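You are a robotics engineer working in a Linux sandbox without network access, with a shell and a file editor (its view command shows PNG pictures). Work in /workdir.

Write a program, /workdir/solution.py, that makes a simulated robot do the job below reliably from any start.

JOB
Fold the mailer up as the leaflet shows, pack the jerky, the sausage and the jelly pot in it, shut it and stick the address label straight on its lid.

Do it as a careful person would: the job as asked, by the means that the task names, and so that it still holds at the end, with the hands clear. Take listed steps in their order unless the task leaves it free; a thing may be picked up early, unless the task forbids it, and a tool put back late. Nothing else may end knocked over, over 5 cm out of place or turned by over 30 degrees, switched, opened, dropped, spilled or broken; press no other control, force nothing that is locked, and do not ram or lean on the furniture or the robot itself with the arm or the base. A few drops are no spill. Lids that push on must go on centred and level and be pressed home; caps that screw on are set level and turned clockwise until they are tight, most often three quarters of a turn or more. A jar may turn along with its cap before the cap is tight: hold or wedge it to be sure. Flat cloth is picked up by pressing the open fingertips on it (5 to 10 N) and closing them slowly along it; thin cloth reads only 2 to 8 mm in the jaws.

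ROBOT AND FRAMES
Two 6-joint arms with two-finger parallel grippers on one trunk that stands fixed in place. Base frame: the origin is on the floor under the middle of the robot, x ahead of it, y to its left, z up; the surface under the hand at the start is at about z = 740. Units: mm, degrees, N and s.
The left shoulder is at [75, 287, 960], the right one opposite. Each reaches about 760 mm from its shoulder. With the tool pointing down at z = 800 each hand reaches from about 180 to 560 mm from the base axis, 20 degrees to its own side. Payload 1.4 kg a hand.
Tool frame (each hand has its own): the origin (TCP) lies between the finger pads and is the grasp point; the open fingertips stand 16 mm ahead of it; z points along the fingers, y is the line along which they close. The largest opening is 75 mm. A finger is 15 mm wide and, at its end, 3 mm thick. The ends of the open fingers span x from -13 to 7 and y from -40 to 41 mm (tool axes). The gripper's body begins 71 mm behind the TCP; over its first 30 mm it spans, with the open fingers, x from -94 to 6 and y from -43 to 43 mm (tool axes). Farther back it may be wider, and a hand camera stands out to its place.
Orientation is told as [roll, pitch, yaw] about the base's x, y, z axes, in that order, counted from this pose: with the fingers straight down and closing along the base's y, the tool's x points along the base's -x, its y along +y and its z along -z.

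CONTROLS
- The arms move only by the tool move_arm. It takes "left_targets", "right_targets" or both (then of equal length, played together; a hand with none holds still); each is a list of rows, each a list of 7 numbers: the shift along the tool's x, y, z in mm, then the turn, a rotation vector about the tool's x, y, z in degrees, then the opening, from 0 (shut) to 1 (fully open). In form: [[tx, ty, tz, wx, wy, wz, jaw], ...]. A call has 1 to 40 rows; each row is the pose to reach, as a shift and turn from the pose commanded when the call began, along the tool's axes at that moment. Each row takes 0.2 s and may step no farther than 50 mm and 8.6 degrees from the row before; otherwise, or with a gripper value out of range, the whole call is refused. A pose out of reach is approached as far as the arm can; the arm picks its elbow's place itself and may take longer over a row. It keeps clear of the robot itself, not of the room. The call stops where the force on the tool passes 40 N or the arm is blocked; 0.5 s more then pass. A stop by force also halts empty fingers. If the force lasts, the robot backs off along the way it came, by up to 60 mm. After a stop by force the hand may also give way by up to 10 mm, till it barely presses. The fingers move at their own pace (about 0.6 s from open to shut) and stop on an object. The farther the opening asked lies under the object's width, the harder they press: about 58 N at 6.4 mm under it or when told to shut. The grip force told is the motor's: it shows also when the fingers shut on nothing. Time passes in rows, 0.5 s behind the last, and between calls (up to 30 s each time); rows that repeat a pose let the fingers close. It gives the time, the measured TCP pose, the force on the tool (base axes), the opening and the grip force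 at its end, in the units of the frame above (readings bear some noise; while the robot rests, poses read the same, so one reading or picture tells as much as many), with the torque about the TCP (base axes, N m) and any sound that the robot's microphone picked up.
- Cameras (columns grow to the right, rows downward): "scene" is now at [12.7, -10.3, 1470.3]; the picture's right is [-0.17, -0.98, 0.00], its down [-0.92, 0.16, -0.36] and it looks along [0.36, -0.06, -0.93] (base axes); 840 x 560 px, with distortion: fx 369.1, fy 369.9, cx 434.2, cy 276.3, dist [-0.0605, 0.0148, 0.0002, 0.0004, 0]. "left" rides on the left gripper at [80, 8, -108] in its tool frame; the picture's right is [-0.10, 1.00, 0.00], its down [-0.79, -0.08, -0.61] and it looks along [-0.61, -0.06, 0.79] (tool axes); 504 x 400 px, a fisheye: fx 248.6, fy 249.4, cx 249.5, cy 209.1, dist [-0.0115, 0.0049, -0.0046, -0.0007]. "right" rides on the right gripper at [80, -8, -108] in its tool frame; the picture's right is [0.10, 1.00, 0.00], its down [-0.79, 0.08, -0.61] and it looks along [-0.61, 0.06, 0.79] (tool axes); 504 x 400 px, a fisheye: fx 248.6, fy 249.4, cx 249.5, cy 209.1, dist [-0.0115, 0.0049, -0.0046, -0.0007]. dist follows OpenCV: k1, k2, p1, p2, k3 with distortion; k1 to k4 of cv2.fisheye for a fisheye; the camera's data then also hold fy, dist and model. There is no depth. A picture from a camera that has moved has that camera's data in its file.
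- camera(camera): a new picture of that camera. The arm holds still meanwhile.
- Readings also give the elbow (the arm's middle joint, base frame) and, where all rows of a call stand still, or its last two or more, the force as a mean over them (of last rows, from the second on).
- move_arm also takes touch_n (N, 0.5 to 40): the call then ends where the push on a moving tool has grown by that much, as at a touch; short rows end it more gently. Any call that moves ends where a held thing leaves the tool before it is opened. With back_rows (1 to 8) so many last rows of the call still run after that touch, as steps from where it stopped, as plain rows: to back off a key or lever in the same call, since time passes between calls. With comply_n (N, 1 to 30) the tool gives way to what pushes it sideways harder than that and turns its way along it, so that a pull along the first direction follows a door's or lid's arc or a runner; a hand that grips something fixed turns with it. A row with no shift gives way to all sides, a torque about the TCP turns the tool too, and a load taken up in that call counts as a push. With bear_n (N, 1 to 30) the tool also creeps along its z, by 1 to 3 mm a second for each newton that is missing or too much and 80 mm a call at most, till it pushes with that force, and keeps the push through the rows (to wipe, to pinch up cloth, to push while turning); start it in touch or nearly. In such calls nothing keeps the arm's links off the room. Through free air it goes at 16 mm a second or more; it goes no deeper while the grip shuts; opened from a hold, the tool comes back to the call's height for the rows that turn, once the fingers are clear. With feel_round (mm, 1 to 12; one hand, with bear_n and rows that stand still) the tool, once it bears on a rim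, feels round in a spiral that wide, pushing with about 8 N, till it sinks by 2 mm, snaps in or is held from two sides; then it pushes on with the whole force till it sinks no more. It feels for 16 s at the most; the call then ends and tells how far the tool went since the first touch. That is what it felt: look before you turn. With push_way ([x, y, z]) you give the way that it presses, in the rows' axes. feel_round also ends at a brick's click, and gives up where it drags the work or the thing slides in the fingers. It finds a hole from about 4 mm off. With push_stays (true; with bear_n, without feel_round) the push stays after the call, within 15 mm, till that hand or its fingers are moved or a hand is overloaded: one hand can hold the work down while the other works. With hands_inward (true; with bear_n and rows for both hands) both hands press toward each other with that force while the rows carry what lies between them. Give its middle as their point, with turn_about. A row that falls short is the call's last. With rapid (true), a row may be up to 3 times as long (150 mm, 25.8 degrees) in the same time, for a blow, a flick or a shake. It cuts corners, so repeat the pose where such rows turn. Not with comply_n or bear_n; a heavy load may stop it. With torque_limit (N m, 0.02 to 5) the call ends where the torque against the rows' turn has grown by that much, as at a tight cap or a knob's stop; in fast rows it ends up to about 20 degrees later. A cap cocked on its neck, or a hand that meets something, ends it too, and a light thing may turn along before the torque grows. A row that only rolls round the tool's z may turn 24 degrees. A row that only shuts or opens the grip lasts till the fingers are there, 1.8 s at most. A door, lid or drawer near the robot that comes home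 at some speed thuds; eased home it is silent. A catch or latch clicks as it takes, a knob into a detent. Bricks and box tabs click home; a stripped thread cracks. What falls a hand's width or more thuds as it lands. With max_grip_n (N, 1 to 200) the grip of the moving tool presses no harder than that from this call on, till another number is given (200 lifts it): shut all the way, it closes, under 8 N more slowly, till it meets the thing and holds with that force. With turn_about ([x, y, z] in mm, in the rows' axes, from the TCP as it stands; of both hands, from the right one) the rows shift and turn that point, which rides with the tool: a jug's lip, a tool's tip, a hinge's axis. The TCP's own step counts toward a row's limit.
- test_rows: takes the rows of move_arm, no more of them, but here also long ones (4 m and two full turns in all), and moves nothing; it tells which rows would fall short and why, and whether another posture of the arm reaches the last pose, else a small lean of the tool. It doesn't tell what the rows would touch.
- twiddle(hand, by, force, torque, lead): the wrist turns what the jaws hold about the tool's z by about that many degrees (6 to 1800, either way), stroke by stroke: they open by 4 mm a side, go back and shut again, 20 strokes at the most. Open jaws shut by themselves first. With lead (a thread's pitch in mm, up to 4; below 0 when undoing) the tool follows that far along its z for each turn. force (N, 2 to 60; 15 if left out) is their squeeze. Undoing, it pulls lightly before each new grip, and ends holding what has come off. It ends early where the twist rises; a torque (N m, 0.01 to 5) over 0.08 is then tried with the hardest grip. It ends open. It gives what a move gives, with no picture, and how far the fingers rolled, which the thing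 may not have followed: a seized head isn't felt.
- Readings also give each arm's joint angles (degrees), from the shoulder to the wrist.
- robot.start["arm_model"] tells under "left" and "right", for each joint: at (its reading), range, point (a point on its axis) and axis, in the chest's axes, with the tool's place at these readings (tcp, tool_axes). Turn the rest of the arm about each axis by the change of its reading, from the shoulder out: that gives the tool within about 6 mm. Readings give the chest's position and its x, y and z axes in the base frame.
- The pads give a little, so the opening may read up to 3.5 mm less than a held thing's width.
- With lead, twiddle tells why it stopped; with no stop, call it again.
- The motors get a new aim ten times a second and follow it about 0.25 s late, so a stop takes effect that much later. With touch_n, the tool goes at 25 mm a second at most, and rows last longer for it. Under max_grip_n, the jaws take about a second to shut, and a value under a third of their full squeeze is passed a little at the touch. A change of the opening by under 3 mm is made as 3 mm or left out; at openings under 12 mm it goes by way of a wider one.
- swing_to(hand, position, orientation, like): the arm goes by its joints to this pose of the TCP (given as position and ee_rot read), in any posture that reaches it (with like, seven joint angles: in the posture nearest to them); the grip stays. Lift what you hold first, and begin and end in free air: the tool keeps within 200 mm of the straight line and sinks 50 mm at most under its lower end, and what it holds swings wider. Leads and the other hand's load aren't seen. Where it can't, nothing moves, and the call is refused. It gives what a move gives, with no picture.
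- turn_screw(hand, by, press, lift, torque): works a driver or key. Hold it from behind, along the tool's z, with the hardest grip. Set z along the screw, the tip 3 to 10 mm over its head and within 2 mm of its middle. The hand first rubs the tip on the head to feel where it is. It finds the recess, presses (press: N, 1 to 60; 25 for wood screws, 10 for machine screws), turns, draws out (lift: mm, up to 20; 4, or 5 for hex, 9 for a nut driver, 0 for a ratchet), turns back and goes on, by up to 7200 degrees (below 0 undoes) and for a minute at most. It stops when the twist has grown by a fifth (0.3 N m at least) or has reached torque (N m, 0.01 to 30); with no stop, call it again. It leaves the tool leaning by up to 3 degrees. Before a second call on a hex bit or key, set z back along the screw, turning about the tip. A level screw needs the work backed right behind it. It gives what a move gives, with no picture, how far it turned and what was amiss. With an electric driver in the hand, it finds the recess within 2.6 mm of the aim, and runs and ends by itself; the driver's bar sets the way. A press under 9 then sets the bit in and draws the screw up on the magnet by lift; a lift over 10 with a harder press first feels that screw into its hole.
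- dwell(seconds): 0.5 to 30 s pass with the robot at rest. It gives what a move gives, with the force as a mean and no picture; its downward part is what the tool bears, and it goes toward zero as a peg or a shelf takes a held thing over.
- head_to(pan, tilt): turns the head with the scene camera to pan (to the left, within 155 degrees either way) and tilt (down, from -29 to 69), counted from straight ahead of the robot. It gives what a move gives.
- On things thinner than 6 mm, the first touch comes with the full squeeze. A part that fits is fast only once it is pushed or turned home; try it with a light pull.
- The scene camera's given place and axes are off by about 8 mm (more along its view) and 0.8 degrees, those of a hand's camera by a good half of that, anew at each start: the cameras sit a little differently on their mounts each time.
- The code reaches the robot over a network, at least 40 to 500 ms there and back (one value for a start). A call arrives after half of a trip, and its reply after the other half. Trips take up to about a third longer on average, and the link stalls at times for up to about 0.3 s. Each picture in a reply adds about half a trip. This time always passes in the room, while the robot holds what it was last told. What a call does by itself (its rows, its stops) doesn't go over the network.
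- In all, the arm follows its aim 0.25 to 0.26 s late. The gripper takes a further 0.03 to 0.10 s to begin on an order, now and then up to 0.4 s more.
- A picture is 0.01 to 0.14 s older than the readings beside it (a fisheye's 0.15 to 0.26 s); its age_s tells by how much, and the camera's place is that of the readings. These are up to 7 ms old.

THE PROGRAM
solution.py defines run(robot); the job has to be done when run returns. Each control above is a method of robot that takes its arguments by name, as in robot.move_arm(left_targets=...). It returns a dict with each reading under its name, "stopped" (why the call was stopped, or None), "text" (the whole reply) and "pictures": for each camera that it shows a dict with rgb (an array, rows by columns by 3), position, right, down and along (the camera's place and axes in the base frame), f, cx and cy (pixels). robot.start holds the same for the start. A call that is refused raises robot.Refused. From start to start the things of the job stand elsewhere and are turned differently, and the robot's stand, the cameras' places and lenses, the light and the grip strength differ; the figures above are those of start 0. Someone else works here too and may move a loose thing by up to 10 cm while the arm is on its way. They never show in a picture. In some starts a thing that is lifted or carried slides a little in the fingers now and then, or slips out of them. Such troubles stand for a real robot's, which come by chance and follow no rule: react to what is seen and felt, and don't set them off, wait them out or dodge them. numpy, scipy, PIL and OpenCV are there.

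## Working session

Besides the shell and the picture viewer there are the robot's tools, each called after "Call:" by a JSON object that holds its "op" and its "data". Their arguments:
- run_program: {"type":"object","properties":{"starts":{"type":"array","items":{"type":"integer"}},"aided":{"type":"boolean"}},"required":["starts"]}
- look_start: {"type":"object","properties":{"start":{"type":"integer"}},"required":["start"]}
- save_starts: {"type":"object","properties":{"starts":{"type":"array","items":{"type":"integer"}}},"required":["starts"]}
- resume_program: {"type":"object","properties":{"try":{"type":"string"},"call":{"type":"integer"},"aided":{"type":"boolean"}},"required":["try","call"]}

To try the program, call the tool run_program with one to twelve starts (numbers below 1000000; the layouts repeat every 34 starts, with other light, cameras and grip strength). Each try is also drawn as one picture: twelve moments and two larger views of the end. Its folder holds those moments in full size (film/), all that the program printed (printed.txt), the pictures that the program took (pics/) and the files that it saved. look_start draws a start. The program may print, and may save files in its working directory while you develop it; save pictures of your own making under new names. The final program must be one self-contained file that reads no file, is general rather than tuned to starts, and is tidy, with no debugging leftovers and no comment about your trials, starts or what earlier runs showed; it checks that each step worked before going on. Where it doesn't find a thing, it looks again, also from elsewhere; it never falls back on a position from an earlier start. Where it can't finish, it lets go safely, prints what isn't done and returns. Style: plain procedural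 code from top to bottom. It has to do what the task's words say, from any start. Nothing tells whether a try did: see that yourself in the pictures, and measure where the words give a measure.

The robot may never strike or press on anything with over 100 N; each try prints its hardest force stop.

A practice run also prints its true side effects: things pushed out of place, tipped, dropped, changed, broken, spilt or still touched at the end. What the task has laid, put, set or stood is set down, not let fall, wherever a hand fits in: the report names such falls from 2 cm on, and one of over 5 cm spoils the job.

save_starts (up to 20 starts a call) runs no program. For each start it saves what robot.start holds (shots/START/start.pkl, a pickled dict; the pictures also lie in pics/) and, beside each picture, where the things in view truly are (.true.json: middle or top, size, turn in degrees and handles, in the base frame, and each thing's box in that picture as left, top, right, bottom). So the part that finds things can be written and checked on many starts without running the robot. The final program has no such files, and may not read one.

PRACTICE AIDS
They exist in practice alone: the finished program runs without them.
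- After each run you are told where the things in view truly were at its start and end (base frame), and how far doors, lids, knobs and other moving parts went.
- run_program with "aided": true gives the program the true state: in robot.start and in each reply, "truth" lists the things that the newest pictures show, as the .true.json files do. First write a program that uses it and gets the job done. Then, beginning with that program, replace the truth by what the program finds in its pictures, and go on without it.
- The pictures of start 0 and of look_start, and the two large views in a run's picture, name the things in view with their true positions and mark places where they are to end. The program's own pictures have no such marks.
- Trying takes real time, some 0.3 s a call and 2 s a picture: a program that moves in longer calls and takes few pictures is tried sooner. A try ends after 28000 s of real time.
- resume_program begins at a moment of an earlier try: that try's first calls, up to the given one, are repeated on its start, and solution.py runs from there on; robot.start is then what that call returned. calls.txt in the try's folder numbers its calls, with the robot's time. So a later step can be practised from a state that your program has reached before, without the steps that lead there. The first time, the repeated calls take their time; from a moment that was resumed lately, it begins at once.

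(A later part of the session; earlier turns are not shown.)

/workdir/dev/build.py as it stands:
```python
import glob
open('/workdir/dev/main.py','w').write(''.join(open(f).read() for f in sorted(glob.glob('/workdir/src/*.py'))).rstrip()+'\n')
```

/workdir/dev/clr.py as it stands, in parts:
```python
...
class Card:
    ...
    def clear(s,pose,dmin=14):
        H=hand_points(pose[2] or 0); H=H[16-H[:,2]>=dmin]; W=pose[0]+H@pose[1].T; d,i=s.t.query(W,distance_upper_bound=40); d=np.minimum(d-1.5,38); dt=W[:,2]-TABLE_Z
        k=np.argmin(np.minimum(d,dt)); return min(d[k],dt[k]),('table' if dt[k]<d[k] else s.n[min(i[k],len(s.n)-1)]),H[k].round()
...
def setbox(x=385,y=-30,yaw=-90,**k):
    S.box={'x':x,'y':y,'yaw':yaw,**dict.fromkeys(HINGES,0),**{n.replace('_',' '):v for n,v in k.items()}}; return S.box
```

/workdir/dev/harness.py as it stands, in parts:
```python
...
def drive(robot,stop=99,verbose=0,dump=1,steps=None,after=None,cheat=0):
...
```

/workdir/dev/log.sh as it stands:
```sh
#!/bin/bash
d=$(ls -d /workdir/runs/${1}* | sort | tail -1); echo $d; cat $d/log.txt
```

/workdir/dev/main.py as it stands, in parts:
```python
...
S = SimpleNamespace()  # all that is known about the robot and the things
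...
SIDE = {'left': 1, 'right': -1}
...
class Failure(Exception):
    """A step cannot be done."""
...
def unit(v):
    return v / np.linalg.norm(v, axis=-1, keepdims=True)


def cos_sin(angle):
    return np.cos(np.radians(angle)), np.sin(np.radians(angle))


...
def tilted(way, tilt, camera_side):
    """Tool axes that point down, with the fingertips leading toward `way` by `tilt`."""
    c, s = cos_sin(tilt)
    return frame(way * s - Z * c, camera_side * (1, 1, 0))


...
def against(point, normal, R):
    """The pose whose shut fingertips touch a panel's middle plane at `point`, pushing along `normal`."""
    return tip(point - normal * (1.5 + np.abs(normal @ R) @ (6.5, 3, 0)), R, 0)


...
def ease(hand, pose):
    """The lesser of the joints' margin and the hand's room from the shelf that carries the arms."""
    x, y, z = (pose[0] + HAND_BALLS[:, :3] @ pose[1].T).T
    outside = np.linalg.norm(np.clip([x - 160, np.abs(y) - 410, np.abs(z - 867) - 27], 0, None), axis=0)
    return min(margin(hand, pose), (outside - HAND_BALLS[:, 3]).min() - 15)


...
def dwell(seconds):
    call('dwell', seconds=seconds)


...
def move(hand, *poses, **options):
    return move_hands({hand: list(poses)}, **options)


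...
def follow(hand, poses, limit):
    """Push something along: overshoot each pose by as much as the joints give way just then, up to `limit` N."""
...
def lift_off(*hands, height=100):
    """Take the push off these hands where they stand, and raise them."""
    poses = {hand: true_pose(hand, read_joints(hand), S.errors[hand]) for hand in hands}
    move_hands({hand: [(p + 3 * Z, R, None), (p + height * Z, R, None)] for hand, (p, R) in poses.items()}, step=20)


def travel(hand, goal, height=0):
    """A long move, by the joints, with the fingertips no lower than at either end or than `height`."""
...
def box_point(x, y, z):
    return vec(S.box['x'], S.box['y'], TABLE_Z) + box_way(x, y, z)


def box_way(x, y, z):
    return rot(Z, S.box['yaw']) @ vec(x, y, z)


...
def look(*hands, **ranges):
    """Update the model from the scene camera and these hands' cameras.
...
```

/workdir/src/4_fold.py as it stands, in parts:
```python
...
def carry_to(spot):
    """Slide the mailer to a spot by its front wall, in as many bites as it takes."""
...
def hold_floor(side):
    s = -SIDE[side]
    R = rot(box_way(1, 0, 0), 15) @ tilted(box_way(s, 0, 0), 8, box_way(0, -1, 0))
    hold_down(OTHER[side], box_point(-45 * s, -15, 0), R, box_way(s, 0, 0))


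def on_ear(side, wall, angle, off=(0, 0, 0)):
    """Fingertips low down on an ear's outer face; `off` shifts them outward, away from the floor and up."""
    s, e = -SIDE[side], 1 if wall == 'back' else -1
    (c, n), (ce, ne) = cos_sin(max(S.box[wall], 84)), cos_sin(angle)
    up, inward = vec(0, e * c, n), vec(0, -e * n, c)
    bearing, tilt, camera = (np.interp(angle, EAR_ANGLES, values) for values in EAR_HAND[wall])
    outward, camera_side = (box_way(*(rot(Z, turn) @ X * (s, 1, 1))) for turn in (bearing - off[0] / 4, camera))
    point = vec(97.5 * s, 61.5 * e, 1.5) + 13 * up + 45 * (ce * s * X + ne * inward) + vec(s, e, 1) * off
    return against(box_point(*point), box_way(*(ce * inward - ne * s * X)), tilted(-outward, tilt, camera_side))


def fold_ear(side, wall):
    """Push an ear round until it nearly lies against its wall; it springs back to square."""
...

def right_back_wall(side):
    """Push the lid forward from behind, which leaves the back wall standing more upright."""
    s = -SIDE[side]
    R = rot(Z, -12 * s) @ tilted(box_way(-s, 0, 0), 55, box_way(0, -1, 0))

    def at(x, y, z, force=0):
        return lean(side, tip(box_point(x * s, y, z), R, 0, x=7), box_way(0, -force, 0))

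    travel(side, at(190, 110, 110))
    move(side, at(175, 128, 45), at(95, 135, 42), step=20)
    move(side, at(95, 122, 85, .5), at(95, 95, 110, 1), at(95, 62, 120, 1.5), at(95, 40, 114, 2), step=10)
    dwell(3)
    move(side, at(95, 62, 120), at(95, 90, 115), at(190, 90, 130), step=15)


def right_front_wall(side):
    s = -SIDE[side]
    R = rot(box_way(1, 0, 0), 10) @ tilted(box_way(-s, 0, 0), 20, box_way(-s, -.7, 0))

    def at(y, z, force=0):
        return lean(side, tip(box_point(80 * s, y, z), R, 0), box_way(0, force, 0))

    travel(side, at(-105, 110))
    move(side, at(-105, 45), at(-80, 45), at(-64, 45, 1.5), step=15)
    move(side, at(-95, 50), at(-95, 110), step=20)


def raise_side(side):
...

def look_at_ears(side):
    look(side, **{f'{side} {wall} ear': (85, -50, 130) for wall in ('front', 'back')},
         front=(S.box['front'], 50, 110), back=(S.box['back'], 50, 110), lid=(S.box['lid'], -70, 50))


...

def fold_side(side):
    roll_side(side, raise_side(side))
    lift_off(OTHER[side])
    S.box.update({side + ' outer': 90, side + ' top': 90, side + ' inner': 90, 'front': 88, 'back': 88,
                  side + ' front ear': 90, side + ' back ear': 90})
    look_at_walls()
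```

```bash
cd /workdir; dev/log.sh 080
```

```text
/workdir/runs/080_start4
== 3 folding up the front wall call 132 t216 real 0
  153 hook:1217 F=2 r[ 28 -131  5]g0
  166 creep_to_edg:1200 F=0 r[ 27 -131  2]g0
  167 hook:1223 F=12 r[ 27 -128  15]g0
  168 hook:1224 F=19 r[ 27 -126  23]g0
  169 fold_front_w:1254 M389,19,0 y-2 t0 F=74 r[ 27 -71 52]g0
  171 LOOK fold_front_w:1256 d0.000 0.4s err 3.0,2.1,0.3 F=69/74
  172 overbend:1232 F=78 r[ 23 -78 54]g0
  173 overbend:1232 F=85 r[ 22 -72 57]g0
  174 overbend:1232 F=95 r[ 20 -62 59]g0
  175 overbend:1232 F=103 r[ 20 -54 58]g0
  176 overbend:1232 F=111 r[ 21 -46 56]g0
  177 overbend:1232 F=119 r[ 21 -39 52]g0
  178 overbend:1232 F=128 r[ 22 -31 47]g0
  179 overbend:1232 F=135 r[ 22 -27 43]g0
  180 overbend:1232 F=137 lfe=-5 rfe=-5 r[ 22 -25 41]g0
  181 overbend:1232 F=140 lfe=-10 rfe=-10 r[ 22 -23 38]g0
  182 overbend:1232 lfe=-14 rfe=-14 r[ 22 -23 37]g0
  183 overbend:1233 F=143 lfe=-17 rfe=-17 
  184 overbend:1234 F=85 lfe=-6 rfe=-6 r[ 22 -121  23]g0
  191 LOOK look_at_wall:1243 d0.000 1.4s err 3.8,-0.7,-0.3 lfe=-7/-6 rfe=-12/-6
== 4 folding up the back wall call 191 t326 real 131
  210 hook:1217 B=5 lid=4 l[ 0 310 35]g0
  211 hook:1218 B=0 lid=-0 l[ 0 324 36]g0
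  225 hook:1223 B=5 lid=5 l[ 1 307 37]g0
  226 hook:1224 B=12 lid=11 tf=4 l[ 1 294 85]g0
  227 fold_back_wa:1279 B=65 lid=9 tf=-1 l[ 1 108 128]g0
  228 fold_back_wa:1281 B=90 lid=0 l[ 3 60 68]g0
  230 LOOK fold_back_wa:1282 d0.025 3.5s err 3.9,-3.4,-0.5 B=88/90
  232 overbend:1232 B=95 l[-4 58 47]g0
  233 overbend:1232 B=107 lid=-5 l[ 3 45 55]g0
  234 overbend:1232 B=111 lid=-10 l[ 5 40 55]g0
  235 overbend:1232 B=119 lid=-21 l[ 4 33 51]g0
  236 overbend:1232 B=131 lid=-38 l[ 3 24 44]g0
  237 overbend:1232 B=137 lid=-46 lbe=-3 rbe=-3 l[ 3 19 41]g0
  238 overbend:1232 B=140 lid=-50 lbe=-10 rbe=-10 l[ 2 16 38]g0
  239 overbend:1232 B=143 lid=-54 lbe=-17 rbe=-17 l[ 2 15 35]g0
  240 overbend:1232 B=145 lid=-57 lbe=-23 rbe=-23 l[ 2 14 33]g0
  241 overbend:1233 B=149 lid=-61 lbe=-36 rbe=-36 
  242 overbend:1234 B=81 lid=-33 lbe=-18 rbe=-18 l[ -1 113 22]g0
  249 LOOK look_at_wall:1243 d0.003 2.0s err 2.9,-2.9,-0.2 lid=-34/-33 lbe=-18/-18 rfe=12/-6 rbe=-19/-18
== 5 turning call 249 t447 real 300
  252 carry_to:1324 M389,17,1 y-2 t0 F=90 r[-34 -63 38]g2
  253 carry_to:1325 M387,91,1 y-60 t0 B=75 r[-77 67 40]g2
  254 carry_to:1326 F=85 r[-77 67 40]g45
  260 LOOK look_at_wall:1243 d0.010 2.0s err 2.5,-2.1,-0.8 B=75/75
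  263 carry_to:1324 F=89 l[-35 -62 38]g2
  264 carry_to:1325 M382,120,1 y-89 t0 B=73 l[-88 -26 38]g2
  265 carry_to:1326 F=85 l[-91 -25 36]g45
  271 LOOK look_at_wall:1243 d0.006 2.0s err 3.1,-1.1,-0.1 
== 6 folding in the right ears call 271 t497 real 350
  279 fold_ear:1364 rfe=-2 r[143 -71 12]g0
  280 fold_ear:1364 F=90 rfe=11 r[144 -59 13]g0
  281 fold_ear:1364 rfe=27 r[142 -47 17]g0
  282 fold_ear:1364 rfe=44 r[136 -35 16]g0
  283 fold_ear:1364 rfe=67 r[122 -21 21]g0
  284 fold_ear:1364 F=88 rfe=76 r[115 -18 19]g0
  285 fold_ear:1364 F=85 rfe=93 r[100 -15 20]g0
  286 fold_ear:1364 F=84 rfe=104 r[ 89 -15 19]g0
  287 fold_ear:1364 rfe=118 r[ 77 -20 18]g0
  288 fold_ear:1364 F=82 rfe=133 r[ 67 -28 17]g0
  289 fold_ear:1364 F=80 rfe=145 r[ 60 -36 17]g0
  292 fold_ear:1366 rfe=87 r[129 -29 16]g0
  296 fold_ear:1364 rbe=-11 r[135 85  3]g0
  297 fold_ear:1364 rbe=-6 r[141 82 14]g0
  298 fold_ear:1364 rbe=6 r[143 69 17]g0
  299 fold_ear:1364 rbe=18 r[144 57 16]g0
  300 fold_ear:1364 rbe=31 r[140 45 16]g0
  301 fold_ear:1364 rbe=47 r[133 31 14]g0
  302 fold_ear:1364 rbe=62 r[122 22 17]g0
  303 fold_ear:1364 rbe=74 r[112 17 18]g0
  304 fold_ear:1364 rbe=89 r[98 15 16]g0
  305 fold_ear:1364 rbe=104 r[86 16 16]g0
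  306 fold_ear:1364 rbe=116 r[77 19 15]g0
  307 fold_ear:1364 rbe=129 r[69 24 15]g0
  308 fold_ear:1364 B=70 rbe=142 r[62 31 15]g0
  309 fold_ear:1364 B=73 rbe=164 r[52 49 30]g0
  310 fold_ear:1365 lbe=-16 rbe=166 
  311 fold_ear:1366 rbe=99 r[127 30 18]g0
  314 LOOK look_at_ears:1445 d0.007 1.0s err 3.0,-1.6,-0.1 F=80/80 rfe=88/87 rbe=94/99
  316 right_front_:1393 F=92 r[ 81 -72 45]g0
  317 right_front_:1394 F=85 r[ 81 -95 106]g0
  319 LOOK look_at_ears:1445 d0.009 1.1s err 3.6,-1.4,0.4 F=83/85 rfe=113/87 rbe=136/99
== 7 locking the right side call 319 t584 real 455
  337 hook:1217 ro=4 rt=4 ri=3 r[243 -4 21]g0
  338 hook:1218 ro=0 rt=1 ri=1 r[255 -8 22]g0
  355 hook:1223 ro=5 rt=5 ri=4 r[241 -7 24]g0
  356 hook:1224 ro=12 rt=10 ri=10 r[231 -7 53]g0
  357 raise_side:1403 rfe=89 ro=86 rt=7 ri=6 r[100 -8 124]g0
  359 LOOK raise_side:1405 d0.011 0.6s err 2.2,0.8,0.1 rfe=80/89 ro=85/86 rt=4/7 ri=10/6
  360 roll_side:1430 ro=90 r[119  3 107]g75
  361 roll_side:1431 rfe=95 rt=37 ri=14 r[94 -3 96]g75
  362 roll_side:1432 rfe=93 rt=41 ri=73 r[88 -5 62]g72
  363 roll_side:1433 M387,123,1 y-87 t0 rt=27 ri=102 r[81 27 53]g45 STOP stopped in row 8 (right hand): the held thing left the tool; the commanded pose is now the measured one
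  364 roll_side:1433 rfe=90 l[-43 -13  3]g0
  365 roll_side:1433 rt=29 r[80 30 52]g45 STOP stopped in row 5 (right hand): the held thing left the tool; the commanded pose is now the measured one
  367 roll_side:1433 M389,124,1 y-87 t0 B=74 rt=30 r[80 31 51]g44 STOP stopped in row 5 (right hand): the held thing left the tool; the commanded pose is now the measured one
  369 roll_side:1434 rt=29 ri=113 r[86 33 50]g31
  371 roll_side:1436 M391,125,0 y-86 t0 B=76 rt=32 ri=115 r[87 35 48]g27
  372 roll_side:1437 B=78 rt=41 ri=117 r[97 33 41]g20
  373 roll_side:1438 M396,129,2 y-87 t1 rt=48 r[87 43 33]g19 STOP stopped in row 1 (right hand): the arm was blocked (hand on something outside); the commanded pose is now
  374 roll_side:1438 M394,128,0 y-88 t0 B=80 rt=52 l[-42 -12  3]g0
  375 roll_side:1439 rt=57 ri=109 r[87 39 29]g21 STOP stopped in row 19 (right hand): the arm was blocked (hand on something outside); the commanded pose is no
  376 roll_side:1439 M395,130,0 y-87 t0 B=82 ri=113 l[-42 -13  3]g0
  377 roll_side:1440 rt=50 ri=115 r[92 35 28]g35
  378 roll_side:1441 rfe=87 ro=52 rt=30 ri=71 r[ 99 30 102]g35
  386 LOOK look_at_wall:1243 d0.051 11.4s err 2.7,-1.2,-0.9 F=85/85 B=82/82 rfe=29/87 rbe=135/99 ro=90/51 rt=90/30 ri=90/70
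== 8 folding in the left ears call 386 t688 real 622
  389 carry_to:1324 M393,130,1 y-87 t0 F=89 l[ 0 -63 39]g2
  390 carry_to:1325 M384,-7,1 y-89 t0 B=73 ro=50 ri=69 l[136 -79 40]g2
  391 carry_to:1326 F=85 l[140 -79 39]g45
  397 LOOK look_at_wall:1243 d0.000 2.1s err 2.4,-2.7,0.1 B=72/73 rfe=115/87 rbe=124/99
  398 hold_down:1145 rbe=87 r[ 45 -15 112]g0
  400 hold_down:1148 ro=45 rt=32 ri=82 r[ 45 -13  6]g0
  405 fold_ear:1364 lfe=-2 l[-142 -68  16]g0
  406 fold_ear:1364 F=90 lfe=8 l[-144 -59  12]g0
  407 fold_ear:1364 F=92 lfe=20 l[-142 -50  12]g0
  408 fold_ear:1364 lfe=42 l[-134 -34  17]g0
  409 fold_ear:1364 lfe=60 l[-125 -21  19]g0
  410 fold_ear:1364 F=89 lfe=74 l[-113 -18  18]g0
  411 fold_ear:1364 F=86 lfe=89 l[-101 -15  20]g0
  412 fold_ear:1364 lfe=101 l[-90 -16 19]g0
  413 fold_ear:1364 F=83 lfe=119 l[-76 -22 19]g0
  414 fold_ear:1364 lfe=132 l[-67 -28 17]g0
  415 fold_ear:1364 lfe=149 l[-59 -36 17]g0
  418 fold_ear:1366 lfe=88 l[-129 -30  15]g0
  422 fold_ear:1364 lbe=-9 l[-133  85  6]g0
  423 fold_ear:1364 lbe=-2 l[-142  79  14]g0
  424 fold_ear:1364 lbe=9 l[-143  69  15]g0
  425 fold_ear:1364 lbe=23 l[-144  55  14]g0
  426 fold_ear:1364 lbe=34 l[-140  43  15]g0
  427 fold_ear:1364 lbe=50 l[-131  30  18]g0
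  428 fold_ear:1364 lbe=61 l[-121  21  17]g0
  429 fold_ear:1364 lbe=75 l[-109  16  18]g0
  430 fold_ear:1364 B=68 lbe=88 l[-96 15 19]g0
  431 fold_ear:1364 B=66 lbe=102 l[-84 17 20]g0
  432 fold_ear:1364 B=64 lbe=114 l[-75 22 17]g0
  433 fold_ear:1364 B=60 lbe=126 l[-66 27 17]g0
  434 fold_ear:1364 lbe=132 l[-63 31 16]g0
  435 fold_ear:1364 lbe=135 l[-62 32 14]g0
  437 fold_ear:1366 lbe=80 l[-127  29  19]g0
  440 LOOK look_at_ears:1445 d0.001 1.0s err 2.9,-2.8,-0.0 F=82/82 B=59/60 lfe=82/88 lbe=79/80 rbe=99/87 rt=29/33 ri=69/81
  442 right_front_:1393 F=92 l[-80 -71 46]g0
  443 right_front_:1394 F=86 l[-80 -98 107]g0
  445 LOOK look_at_ears:1445 d0.001 1.2s err 3.8,-2.2,-0.2 F=88/86
== 9 locking the left side call 445 t805 real 786
  461 hook:1217 lo=5 lt=3 li=3 l[-241  -5  21]g0
  462 hook:1218 lo=0 lt=1 li=1 l[-253  -8  21]g0
  474 hook:1223 lo=5 lt=4 li=4 l[-239  -7  22]g0
  475 hook:1224 lo=12 lt=11 li=10 l[-229  -6  52]g0
  476 raise_side:1403 lbe=87 lo=85 lt=7 li=6 l[-101 -10 117]g0
  478 LOOK raise_side:1405 d0.001 0.6s err 2.8,-3.5,0.2 lbe=80/87 lo=83/86 lt=11/7 li=5/6
  479 roll_side:1430 lbe=90 lo=90 l[-120  0 103]g75
  480 roll_side:1431 lfe=93 lbe=95 lt=40 li=14 l[-93 -6 91]g75
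  481 roll_side:1432 lfe=104 lt=23 li=81 l[-84 -5 69]g72
  482 roll_side:1433 M390,-8,0 y-91 t0 lfe=90 lbe=90 lt=14 li=104 l[-79 34 60]g46
  483 roll_side:1434 M399,-12,0 y-94 t0 lt=12 li=107 l[-78 48 61]g36
  484 roll_side:1435 M403,-13,0 y-96 t0 l[-76 54 61]g35
  485 roll_side:1436 M405,-14,0 y-97 t0 lfe=95 lt=10 li=108 l[-76 57 61]g33
  486 roll_side:1437 lfe=96 l[-79 53 54]g32
  488 roll_side:1439 lbe=92 l[-79 52 53]g31
  489 roll_side:1440 lfe=98 lt=14 li=104 l[-72 58 59]g39
  490 roll_side:1441 lfe=88 lbe=80 lo=52 lt=23 li=65 l[-93 34 112]g35
  491 fold_side:1468 ri=70 r[ 50 -7 102]g0
  492 look_at_wall:1242 B=63 rt=30 l[-390 -49 207]g35
  493 look_at_wall:1242 lo=43 r[368 -64 209]g0
  496 LOOK look_at_wall:1243 d0.052 9.8s err 1.7,-3.3,-0.6 F=77/85 B=61/63 lfe=15/88 lbe=35/80 lo=90/43 lt=90/22 li=90/64 rfe=122/87 rbe=114/87 rt=33/30 ri=80/70
```

```bash
cd /workdir; for r in runs/077* runs/078* runs/079*; do echo $r; grep -E "roll_side|raise_side" $r/log.txt | cut -c1-150; done
```

```text
runs/077_start22
runs/078_start22
runs/079_start17
  353 raise_side:1318 F=77 rfe=-24 ro=74 rt=25 r[107 -7 120]g0
  355 LOOK raise_side:1320 d0.011 0.2s err -3.0,-0.4,-0.2 F=89/77 lid=-41/-44 lfe=-27/-24 rfe=-7/-24 rbe=-45/-42 ro=76/74 rt=12/24 ri=11/11
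  356 roll_side:1345 ro=75 rt=30 ri=12 r[120 -1 106]g75
  357 roll_side:1346 rt=65 r[96 -6 89]g75
  358 roll_side:1347 ro=72 rt=112 ri=11 r[ 94 -10 58]g72
  359 roll_side:1348 rt=149 ri=8 r[104 20 30]g44
  360 roll_side:1349 M405,-9,2 y-79 t1 F=74 rfe=-33 rbe=-53 ro=87 rt=94 ri=72 r[96 30 36]g21 STOP stopped in row 3 (left hand): the force on the tool 
  361 roll_side:1349 lfe=-21 rfe=-24 rbe=-46 ro=80 rt=114 ri=53 l[-41 -11  5]g0
  362 roll_side:1350 M407,-10,0 y-78 t0 F=80 rfe=-33 r[104 36 30]g29
  363 roll_side:1351 M409,-11,2 y-76 t1 F=77 rfe=-40 rbe=-62 ro=90 rt=69 ri=114 r[100 41 32]g8
  365 roll_side:1353 M413,-6,2 y-77 t0 F=75 B=84 rfe=-29 rbe=-46 ro=79 rt=76 ri=106 r[107 41 28]g20 STOP stopped in row 1 (right hand): the force on t
  366 roll_side:1353 rfe=-28 l[-38 -7  5]g0
  367 roll_side:1354 M411,-6,1 y-78 t0 F=78 rfe=-26 ro=77 rt=77 r[111 31 16]g22
  368 roll_side:1355 lbe=-41 rfe=-23 ro=68 ri=104 r[112 26 18]g33
  369 roll_side:1356 rfe=-19 ro=51 rt=80 ri=64 r[104 29 101]g33
  437 raise_side:1318 F=78 lfe=88 lo=84 li=7 l[-107  -5 117]g0
  439 LOOK raise_side:1320 d0.021 2.0s err -3.2,-3.0,0.4 lid=-41/-44 lfe=72/88 lbe=-46/-43 lo=95/84 lt=25/8 li=8/7
  440 roll_side:1345 lt=11 li=10 l[-128  4 100]g75
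  441 roll_side:1346 lo=86 lt=53 li=13 l[-100  -1  85]g75
  442 roll_side:1347 lbe=-48 lt=58 li=65 l[-96 -2 58]g72
  443 roll_side:1348 M395,-8,0 y-91 t0 lfe=89 lbe=-59 lo=89 lt=51 li=96 l[-90 29 32]g44
  444 roll_side:1349 M398,-8,1 y-93 t0 B=84 lbe=-63 lt=47 li=110 l[-93 35 32]g29 STOP stopped in row 3 (left hand): the held thing left the tool; the 
  445 roll_side:1349 F=80 r[ 38 -12  8]g0 STOP stopped in row 2 (left hand): the held thing left the tool; the commanded pose is now the measured one
  446 roll_side:1349 M398,-10,1 y-93 t0 lbe=-60 lt=49 l[-93 36 32]g27
  447 roll_side:1350 lt=51 l[-94 36 26]g27
  448 roll_side:1351 M399,-15,1 y-93 t0 lbe=-63 lo=90 lt=55 li=124 l[-96 38 26]g8
  449 roll_side:1352 F=82 lbe=-65 l[-102  36  24]g8
  450 roll_side:1353 M401,-12,1 y-93 t0 lt=60 li=108 l[-101  35  23]g20
  451 roll_side:1354 lt=64 li=105 l[-101  35  22]g20
  452 roll_side:1355 M399,-5,1 y-92 t0 lbe=-60 lo=89 lt=58 li=98 l[-95 36 26]g34
  453 roll_side:1356 M397,-16,0 y-91 t0 lfe=81 lo=51 lt=34 li=72 l[-97 31 111]g34
runs/079_start31
runs/079_start4
  377 raise_side:1318 ro=-0 r[ 97 -12 118]g0
  379 LOOK raise_side:1320 d0.013 0.2s err 2.8,-0.6,0.0 ro=1/-0 rt=9/22 ri=5/14
  412 LOOK raise_side:1320 d0.013 0.2s err 2.5,-0.8,0.0 ro=1/-0 rt=11/17 ri=6/0
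  449 raise_side:1318 ro=-0 r[101 -13 120]g0
  451 LOOK raise_side:1320 d0.013 0.2s err 2.4,-0.9,0.1 ro=1/-0 rt=12/34 ri=5/7
  486 raise_side:1318 ro=-0 r[101 -12 120]g0
  488 LOOK raise_side:1320 d0.013 0.2s err 2.4,-0.3,0.1 ro=1/-0 rt=11/34 ri=5/8
  522 raise_side:1318 ro=-0 r[101 -12 120]g0
  524 LOOK raise_side:1320 d0.013 0.2s err 2.3,-0.5,0.2 ro=1/-0 rt=11/34 ri=5/8
```

View /workdir/runs/080_start4/film.png

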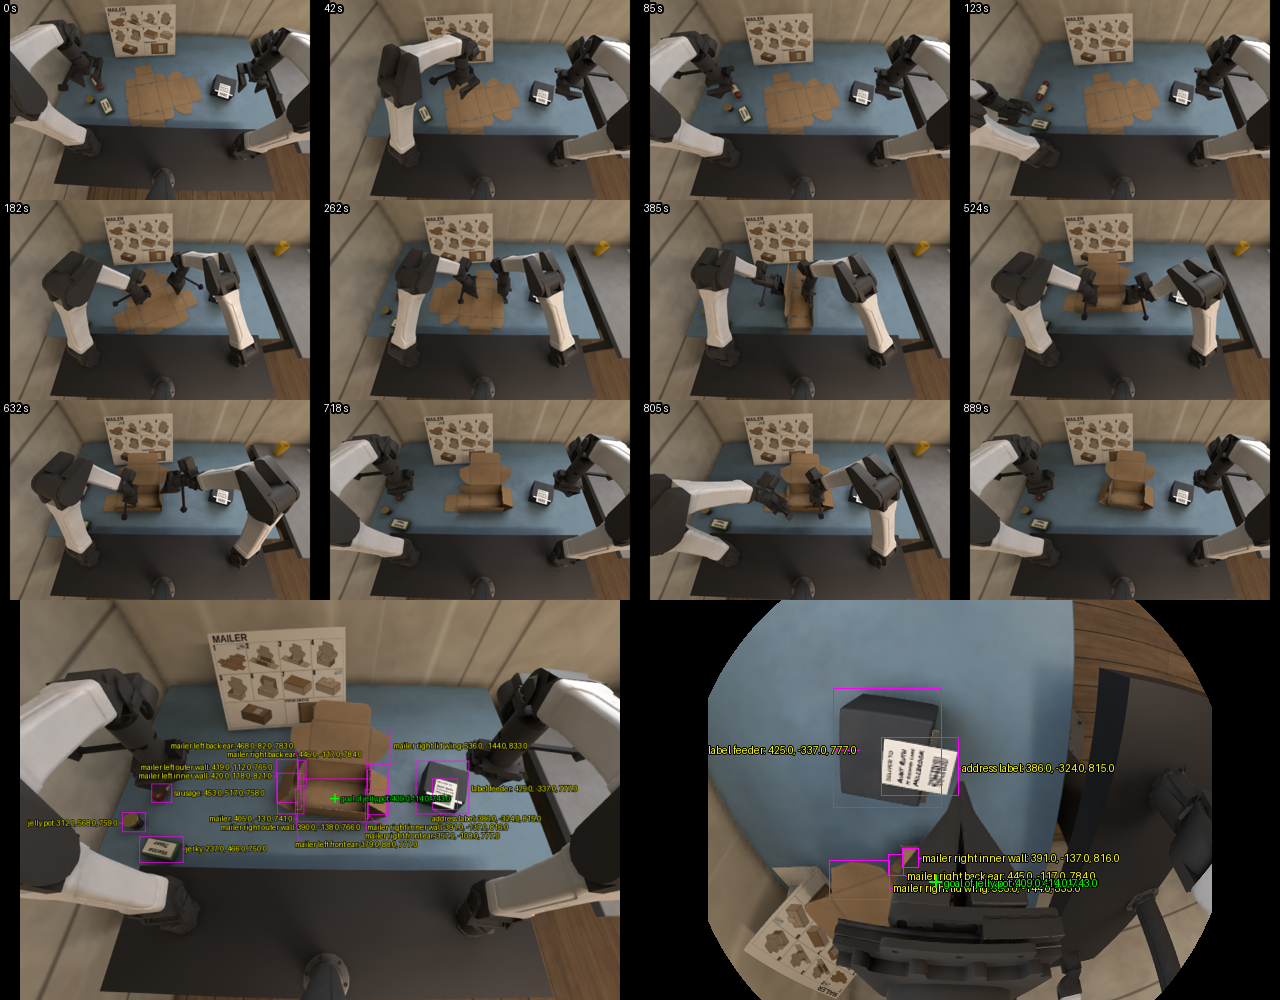

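```bash
cd /workdir; python - <<'E'
s=open('src/4_fold.py').read()
s=s.replace("cos_sin(max(S.box[wall], 84)), cos_sin(angle)","cos_sin(S.box[wall]), cos_sin(angle)")
a=s.index("def right_back_wall"); b=s.index("def right_front_wall")
s=s[:a]+'''def behind_wing(side, back, lid, x=125):
    """Fingertips on the outer face of the lid's wing, with back wall and lid at these angles."""
    s = -SIDE[side]
    (c, n), (cl, nl) = cos_sin(back), cos_sin(back + lid)
    R = tilted(-box_way(s, .05, 0), 62, box_way(0, -1, 0))
    return against(box_point(x * s, 61.5 + 69 * c + 72 * cl, 1.5 + 69 * n + 72 * nl), box_way(0, -nl, cl), R)


def right_back_wall(side):
    """Push the lid forward until the back ear stands on the floor; the back wall then stays upright."""
    back, lid = S.box['back'] - 4, S.box['lid'] - 12
    p, R, _ = behind_wing(side, back, lid, 185)
    travel(side, (p + 50 * Z, R, 0))
    move(side, (p, R, 0), behind_wing(side, back, lid), step=20)
    follow(side, [behind_wing(side, *angles) for angles in np.linspace((back, lid), (92, 12), 6)[1:]], 3)
    dwell(4)
    move(side, behind_wing(side, 84, -8), behind_wing(side, 80, -20), behind_wing(side, 80, -20, 185), step=12)
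    S.box.update(back=85, lid=-5)


'''+s[b:]
a=s.index("def look_at_ears"); b=s.index("def fold_side")
s=s[:a]+'''def wall_ranges():
    return {'front': (S.box['front'], 50, 100), 'back': (S.box['back'], 50, 100), 'lid': (S.box['lid'], -70, 50)}


def fold_ears(side):
    carry_to('right' if side == 'right' else 'rest')
    hold_floor(side)
    for _ in range(4):
        undone = [wall for wall in ('front', 'back') if S.box[f'{side} {wall} ear'] < 78]
        if not undone:
            break
        for wall in undone:
            fold_ear(side, wall)
        look(side, **{f'{side} {wall} ear': (85, -50, 110) for wall in ('front', 'back')}, **wall_ranges())
    else:
        raise Failure(f'the {side} ears could not be folded in')
    if side == 'right':
        right_back_wall(side)
        right_front_wall(side)
        look(side, **wall_ranges())


'''+s[b:]
s=s.replace("""    move(side, at(-95, 50), at(-95, 110), step=20)
""","""    move(side, at(-95, 50), at(-95, 110), step=20)
    S.box['front'] = 85
""")
open('src/4_fold.py','w').write(s)
E
python dev/build.py; cd dev; cat > t20.py <<'E'
from clr import *
for back,lid in((73,-33),(70,-45),(80,-20)):
    setbox(front=85,back=back,lid=lid,right_front_ear=90,right_back_ear=90); C=Card(S.box)
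    b,l=back-4,lid-12
    for nm,f in(('up',lambda h:(lambda P:(P[0]+50*Z,P[1],0))(behind_wing(h,b,l,185))),('out',lambda h:behind_wing(h,b,l,185)),('in',lambda h:behind_wing(h,b,l))):
        es=[]
        for y in(-30,60,180): S.box['y']=y; es.append(ease('right',f('right')))
        S.box['y']=-30; print(back,lid,nm,np.round(es),C.clear(f('right'),0))
    for bb,ll in np.linspace((back,lid),(92,12),4):
        setbox(front=85,back=bb,lid=ll,right_front_ear=90,right_back_ear=90); C=Card(S.box); P=behind_wing('right',bb,ll); print('  ',round(bb),round(ll),round(ease('right',P)),C.clear(P,0)[0].round(1),C.clear(P,20))
E
python t20.py
```

```text
73 -33 up [-15.  -0.  20.] (np.float64(35.64913872479171), np.str_('right wing'), array([ 3.,  3., 16.]))
73 -33 out [-10.   6.  25.] (np.float64(38.0), np.str_('right inner'), array([-6.,  2., 16.]))
73 -33 in [-0. 23. 17.] (np.float64(4.566281374283221), np.str_('right wing'), array([  9.,  12., -24.]))
   73 -33 6 -0.4 (np.float64(-0.3557730378145798), np.str_('right wing'), array([ -1.,   0., -12.]))
   79 -18 15 -1.3 (np.float64(-1.2718135707271014), np.str_('right wing'), array([  4.,   0., -12.]))
   86 -3 21 -0.8 (np.float64(-0.7707081613898201), np.str_('right wing'), array([ 8., -7., -8.]))
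   92 12 26 -0.3 (np.float64(1.2106820922407433), np.str_('right wing'), array([ 8., -6., -4.]))
70 -45 up [-13.  -0.  13.] (np.float64(36.47799114806872), np.str_('right wing'), array([-6.,  2., 16.]))
70 -45 out [-8. -0. 18.] (np.float64(38.0), np.str_('right inner'), array([-6.,  2., 16.]))
70 -45 in [-0. 15. -0.] (np.float64(1.5772468816485818), np.str_('right wing'), array([  9.,  10., -20.]))
   70 -45 0 -0.6 (np.float64(-0.5908500757482151), np.str_('right wing'), array([ 8., -7., -8.]))
   77 -26 12 -0.8 (np.float64(-0.6710299235693484), np.str_('right wing'), array([ 8., -7., -8.]))
   85 -7 20 -0.6 (np.float64(-0.3189753334642218), np.str_('right wing'), array([ 8., -7., -8.]))
   92 12 26 -0.3 (np.float64(1.2106820922407433), np.str_('right wing'), array([ 8., -6., -4.]))
80 -20 up [-19.  10.  28.] (np.float64(37.591390677021636), np.str_('right wing'), array([ 7.,  3., 16.]))
80 -20 out [-13.  19.  28.] (np.float64(38.0), np.str_('right inner'), array([-6.,  2., 16.]))
80 -20 in [ 9. 26. 31.] (np.float64(10.847536425940476), np.str_('right wing'), array([  9.,  12., -24.]))
   80 -20 15 -1.0 (np.float64(-1.0017016544917328), np.str_('right wing'), array([  4.,   0., -12.]))
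   84 -9 19 -0.7 (np.float64(-0.2748517379043023), np.str_('right wing'), array([ 8., -7., -8.]))
   88 1 23 -0.8 (np.float64(-0.767898919510253), np.str_('right wing'), array([  8.,   0., -12.]))
   92 12 26 -0.3 (np.float64(1.2106820922407433), np.str_('right wing'), array([ 8., -6., -4.]))
```

```bash
cd /workdir/dev; cat > t20.py <<'E'
from clr import *
import itertools
def bw(back,lid,x,sd,b,t,off=0):
    (c, n), (cl, nl) = cos_sin(back), cos_sin(back + lid)
    R = tilted(-unit(box_way(1, b, 0)), t, box_way(0, -1, 0))
    return against(box_point(x, 61.5 + 69 * c + sd * cl+off*nl, 1.5 + 69 * n + sd * nl-off*cl), box_way(0, -nl, cl), R)
CC={}
for back,lid in((73,-33),(70,-45),(92,12)):
    for y in (-30,): setbox(front=85,back=back,lid=lid,right_front_ear=90,right_back_ear=90); CC[back]=Card(S.box)
res=[]
for sd,b,t,x in itertools.product((45,58),(-.3,-.15,0),(55,62,70),(128,)):
    es=[];cl=[];fl=[]
    for back,lid in((73,-33),(70,-45)):
        for y in(-30,60,180):
            setbox(y=y); P=bw(back,lid,175,sd,b,t,22); es+=[ease('right',P),ease('right',(P[0]+40*Z,P[1])),ease('right',bw(back,lid,x,sd,b,t,22))]
        setbox(); cl.append(CC[back].clear(bw(back,lid,x,sd,b,t,22),0)[0]); fl.append(CC[back].clear(bw(back,lid,x,sd,b,t),0)[0])
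    print(sd,b,t,x,np.round(np.reshape(es,(2,3,3)).min((0,2))),np.round(cl),CC[92].clear(bw(92,12,x,sd,b,t,8),0)[0].round())
E
python t20.py
```

```text
45 -0.3 55 128 [34. 38. 46.] [-1.  0.] 3.0
45 -0.3 62 128 [27. 32. 41.] [2. 4.] 2.0
45 -0.3 70 128 [19. 25. 36.] [7. 9.] 2.0
45 -0.15 55 128 [31. 35. 41.] [-0. -0.] 6.0
45 -0.15 62 128 [26. 28. 35.] [3. 4.] 5.0
45 -0.15 70 128 [18. 20. 29.] [8. 9.] 5.0
45 0 55 128 [ 8. 30. 35.] [1. 0.] 8.0
45 0 62 128 [ 2. 26. 30.] [5. 5.] 7.0
45 0 70 128 [-13.  18.  23.] [10. 10.] 7.0
58 -0.3 55 128 [34. 38. 46.] [-1. -1.] 3.0
58 -0.3 62 128 [27. 32. 40.] [1. 0.] 2.0
58 -0.3 70 128 [19. 25. 35.] [3. 4.] 1.0
58 -0.15 55 128 [27. 35. 40.] [0. 0.] 6.0
58 -0.15 62 128 [26. 28. 34.] [2. 1.] 5.0
58 -0.15 70 128 [18. 20. 28.] [6. 6.] 4.0
58 0 55 128 [-4. 25. 26.] [1. 1.] 8.0
58 0 62 128 [-8. 26. 30.] [5. 4.] 8.0
58 0 70 128 [-14.  18.  22.] [10.  8.] 7.0
```

```bash
cd /workdir; python - <<'E'
s=open('src/4_fold.py').read()
a=s.index("def behind_wing"); b=s.index("def right_front_wall")
s=s[:a]+'''def behind_wing(side, back, lid, off=0, x=128):
    """Fingertips `off` behind the lid's wing, with back wall and lid at these angles."""
    s = -SIDE[side]
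    (c, n), (cl, nl) = cos_sin(back), cos_sin(back + lid)
    point, normal = box_point(x * s, 61.5 + 69 * c + 48 * cl, 1.5 + 69 * n + 48 * nl), box_way(0, -nl, cl)
    return against(point - off * normal, normal, tilted(unit(box_way(-s, .15, 0)), 68, box_way(0, -1, 0)))


def right_back_wall(side):
    """Push the lid forward until the back ear stands on the floor; the back wall then stays upright."""
    start = S.box['back'], S.box['lid']
    p, R, _ = behind_wing(side, *start, 25, 180)
    travel(side, (p + 40 * Z, R, 0))
    move(side, (p, R, 0), behind_wing(side, *start, 25), step=20)
    follow(side, [behind_wing(side, *angles) for angles in np.linspace(start, (92, 12), 6)], 3)
    dwell(4)
    move(side, behind_wing(side, 85, -5), behind_wing(side, 85, -5, 20), behind_wing(side, 85, -5, 20, 180), step=12)
    lift_off(side, height=40)
    S.box.update(back=85, lid=-5)


'''+s[b:]
open('src/4_fold.py','w').write(s)
E
python dev/build.py; cat > solution.py <<'E'
import sys; sys.path.insert(0,'/workdir/dev')
from harness import *
def run(robot): drive(robot,stop=8,cheat=1)
E
```

```text
(no output)
```

Call:
{"op": "resume_program", "data": {"try": "080_start4", "call": 271, "aided": true}}

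```text
start 4: the program ran to its end; ended at 686 s after 116 calls; force stops 1, the hardest at 40 N; side effects: none; picture: runs/081_start4/film.png
truly, at the start (base frame, mm): mailer middle [367.0, 103.0, 741.0], turned -165.0 degrees; jerky middle [301.0, 339.0, 750.0], turned 35.0 degrees; mailer inside top [368.0, 99.0, 743.0], turned -165.0 degrees; sausage middle [457.0, 437.0, 758.0], turned 39.0 degrees; jelly pot middle [333.0, 439.0, 759.0], turned 72.0 degrees; address label middle [386.0, -324.0, 815.0], turned -109.0 degrees; label feeder middle [425.0, -337.0, 777.0], turned -109.0 degrees; mailer front wall middle [343.0, 195.0, 741.0], turned to 0.0 degrees (shut 90.0, open 0.0); mailer left front ear middle [465.0, 226.0, 741.0], turned to -0.0 degrees (shut 90.0, open 0.0); mailer right front ear middle [223.0, 163.0, 741.0], turned to -0.0 degrees (shut 90.0, open 0.0); mailer tuck flap middle [438.0, -169.0, 741.0], turned to -0.0 degrees (shut 90.0, open 0.0); mailer right lid wing middle [304.0, -111.0, 741.0], turned to 0.0 degrees (shut 90.0, open 0.0); mailer left outer wall middle [499.0, 137.0, 741.0], turned to 0.0 degrees (shut 90.0, open 0.0); mailer right outer wall middle [236.0, 69.0, 741.0], turned to -0.0 degrees (shut 90.0, open 0.0); mailer left wall top middle [535.0, 146.0, 741.0], turned to 0.0 degrees (shut 90.0, open 0.0); mailer right wall top middle [200.0, 59.0, 741.0], turned to -0.0 degrees (shut 90.0, open 0.0)
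truly, at the end (base frame, mm): mailer middle [385.0, 128.0, 741.0], turned -88.0 degrees; jerky middle [237.0, 466.0, 750.0], turned 80.0 degrees; mailer inside top [389.0, 128.0, 743.0], turned -88.0 degrees; sausage middle [453.0, 517.0, 758.0], turned -7.0 degrees; jelly pot middle [312.0, 568.0, 759.0], turned 72.0 degrees; address label middle [386.0, -324.0, 815.0], turned -109.0 degrees; label feeder middle [425.0, -337.0, 777.0], turned -109.0 degrees; mailer left lid wing middle [472.0, 246.0, 865.0], turned to 0.0 degrees (shut 90.0, open 0.0); mailer left front ear middle [316.0, 251.0, 775.0], turned to -6.1 degrees (shut 90.0, open 0.0); mailer left inner wall middle [379.0, 339.0, 742.0], turned to -0.0 degrees (shut 90.0, open 0.0); mailer left wall top middle [380.0, 302.0, 742.0], turned to 0.0 degrees (shut 90.0, open 0.0); mailer left outer wall middle [381.0, 264.0, 742.0], turned to 0.1 degrees (shut 90.0, open 0.0); mailer left back ear middle [452.0, 254.0, 774.0], turned to -16.6 degrees (shut 90.0, open 0.0); mailer lid middle [475.0, 131.0, 865.0], turned to -22.5 degrees (shut 90.0, open 0.0); mailer tuck flap middle [514.0, 132.0, 947.0], turned to -1.1 degrees (shut 90.0, open 0.0); mailer front wall middle [322.0, 127.0, 776.0], turned to 87.6 degrees (shut 90.0, open 0.0)
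truly, parts that move: mailer front wall turns from 90 (shut) to 0 (open) degrees: 0 at the start, 0 to 142.7 on the way, 87.6 at the end; mailer left front ear turns from 90 (shut) to 0 (open) degrees: -0 at the start, -17.4 to 0.1 on the way, -6.1 at the end; mailer right front ear turns from 90 (shut) to 0 (open) degrees: -0 at the start, -17.4 to 147.8 on the way, 89.5 at the end; mailer tuck flap turns from 90 (shut) to 0 (open) degrees: -0 at the start, -1.2 to 3.6 on the way, -1.1 at the end; mailer right lid wing turns from 90 (shut) to 0 (open) degrees: 0 at the start, 0 to 15.6 on the way, 4.6 at the end; mailer left outer wall turns from 90 (shut) to 0 (open) degrees: 0 at the start, 0 to 0.1 on the way, 0.1 at the end; mailer right outer wall turns from 90 (shut) to 0 (open) degrees: -0 at the start, -0 to 90.4 on the way, 89.6 at the end; mailer left wall top turns from 90 (shut) to 0 (open) degrees: 0 at the start, 0 to 0.1 on the way, 0 at the end
checkpoint 1.8 6 271
6@271 7@330 8@387 real 245s
```

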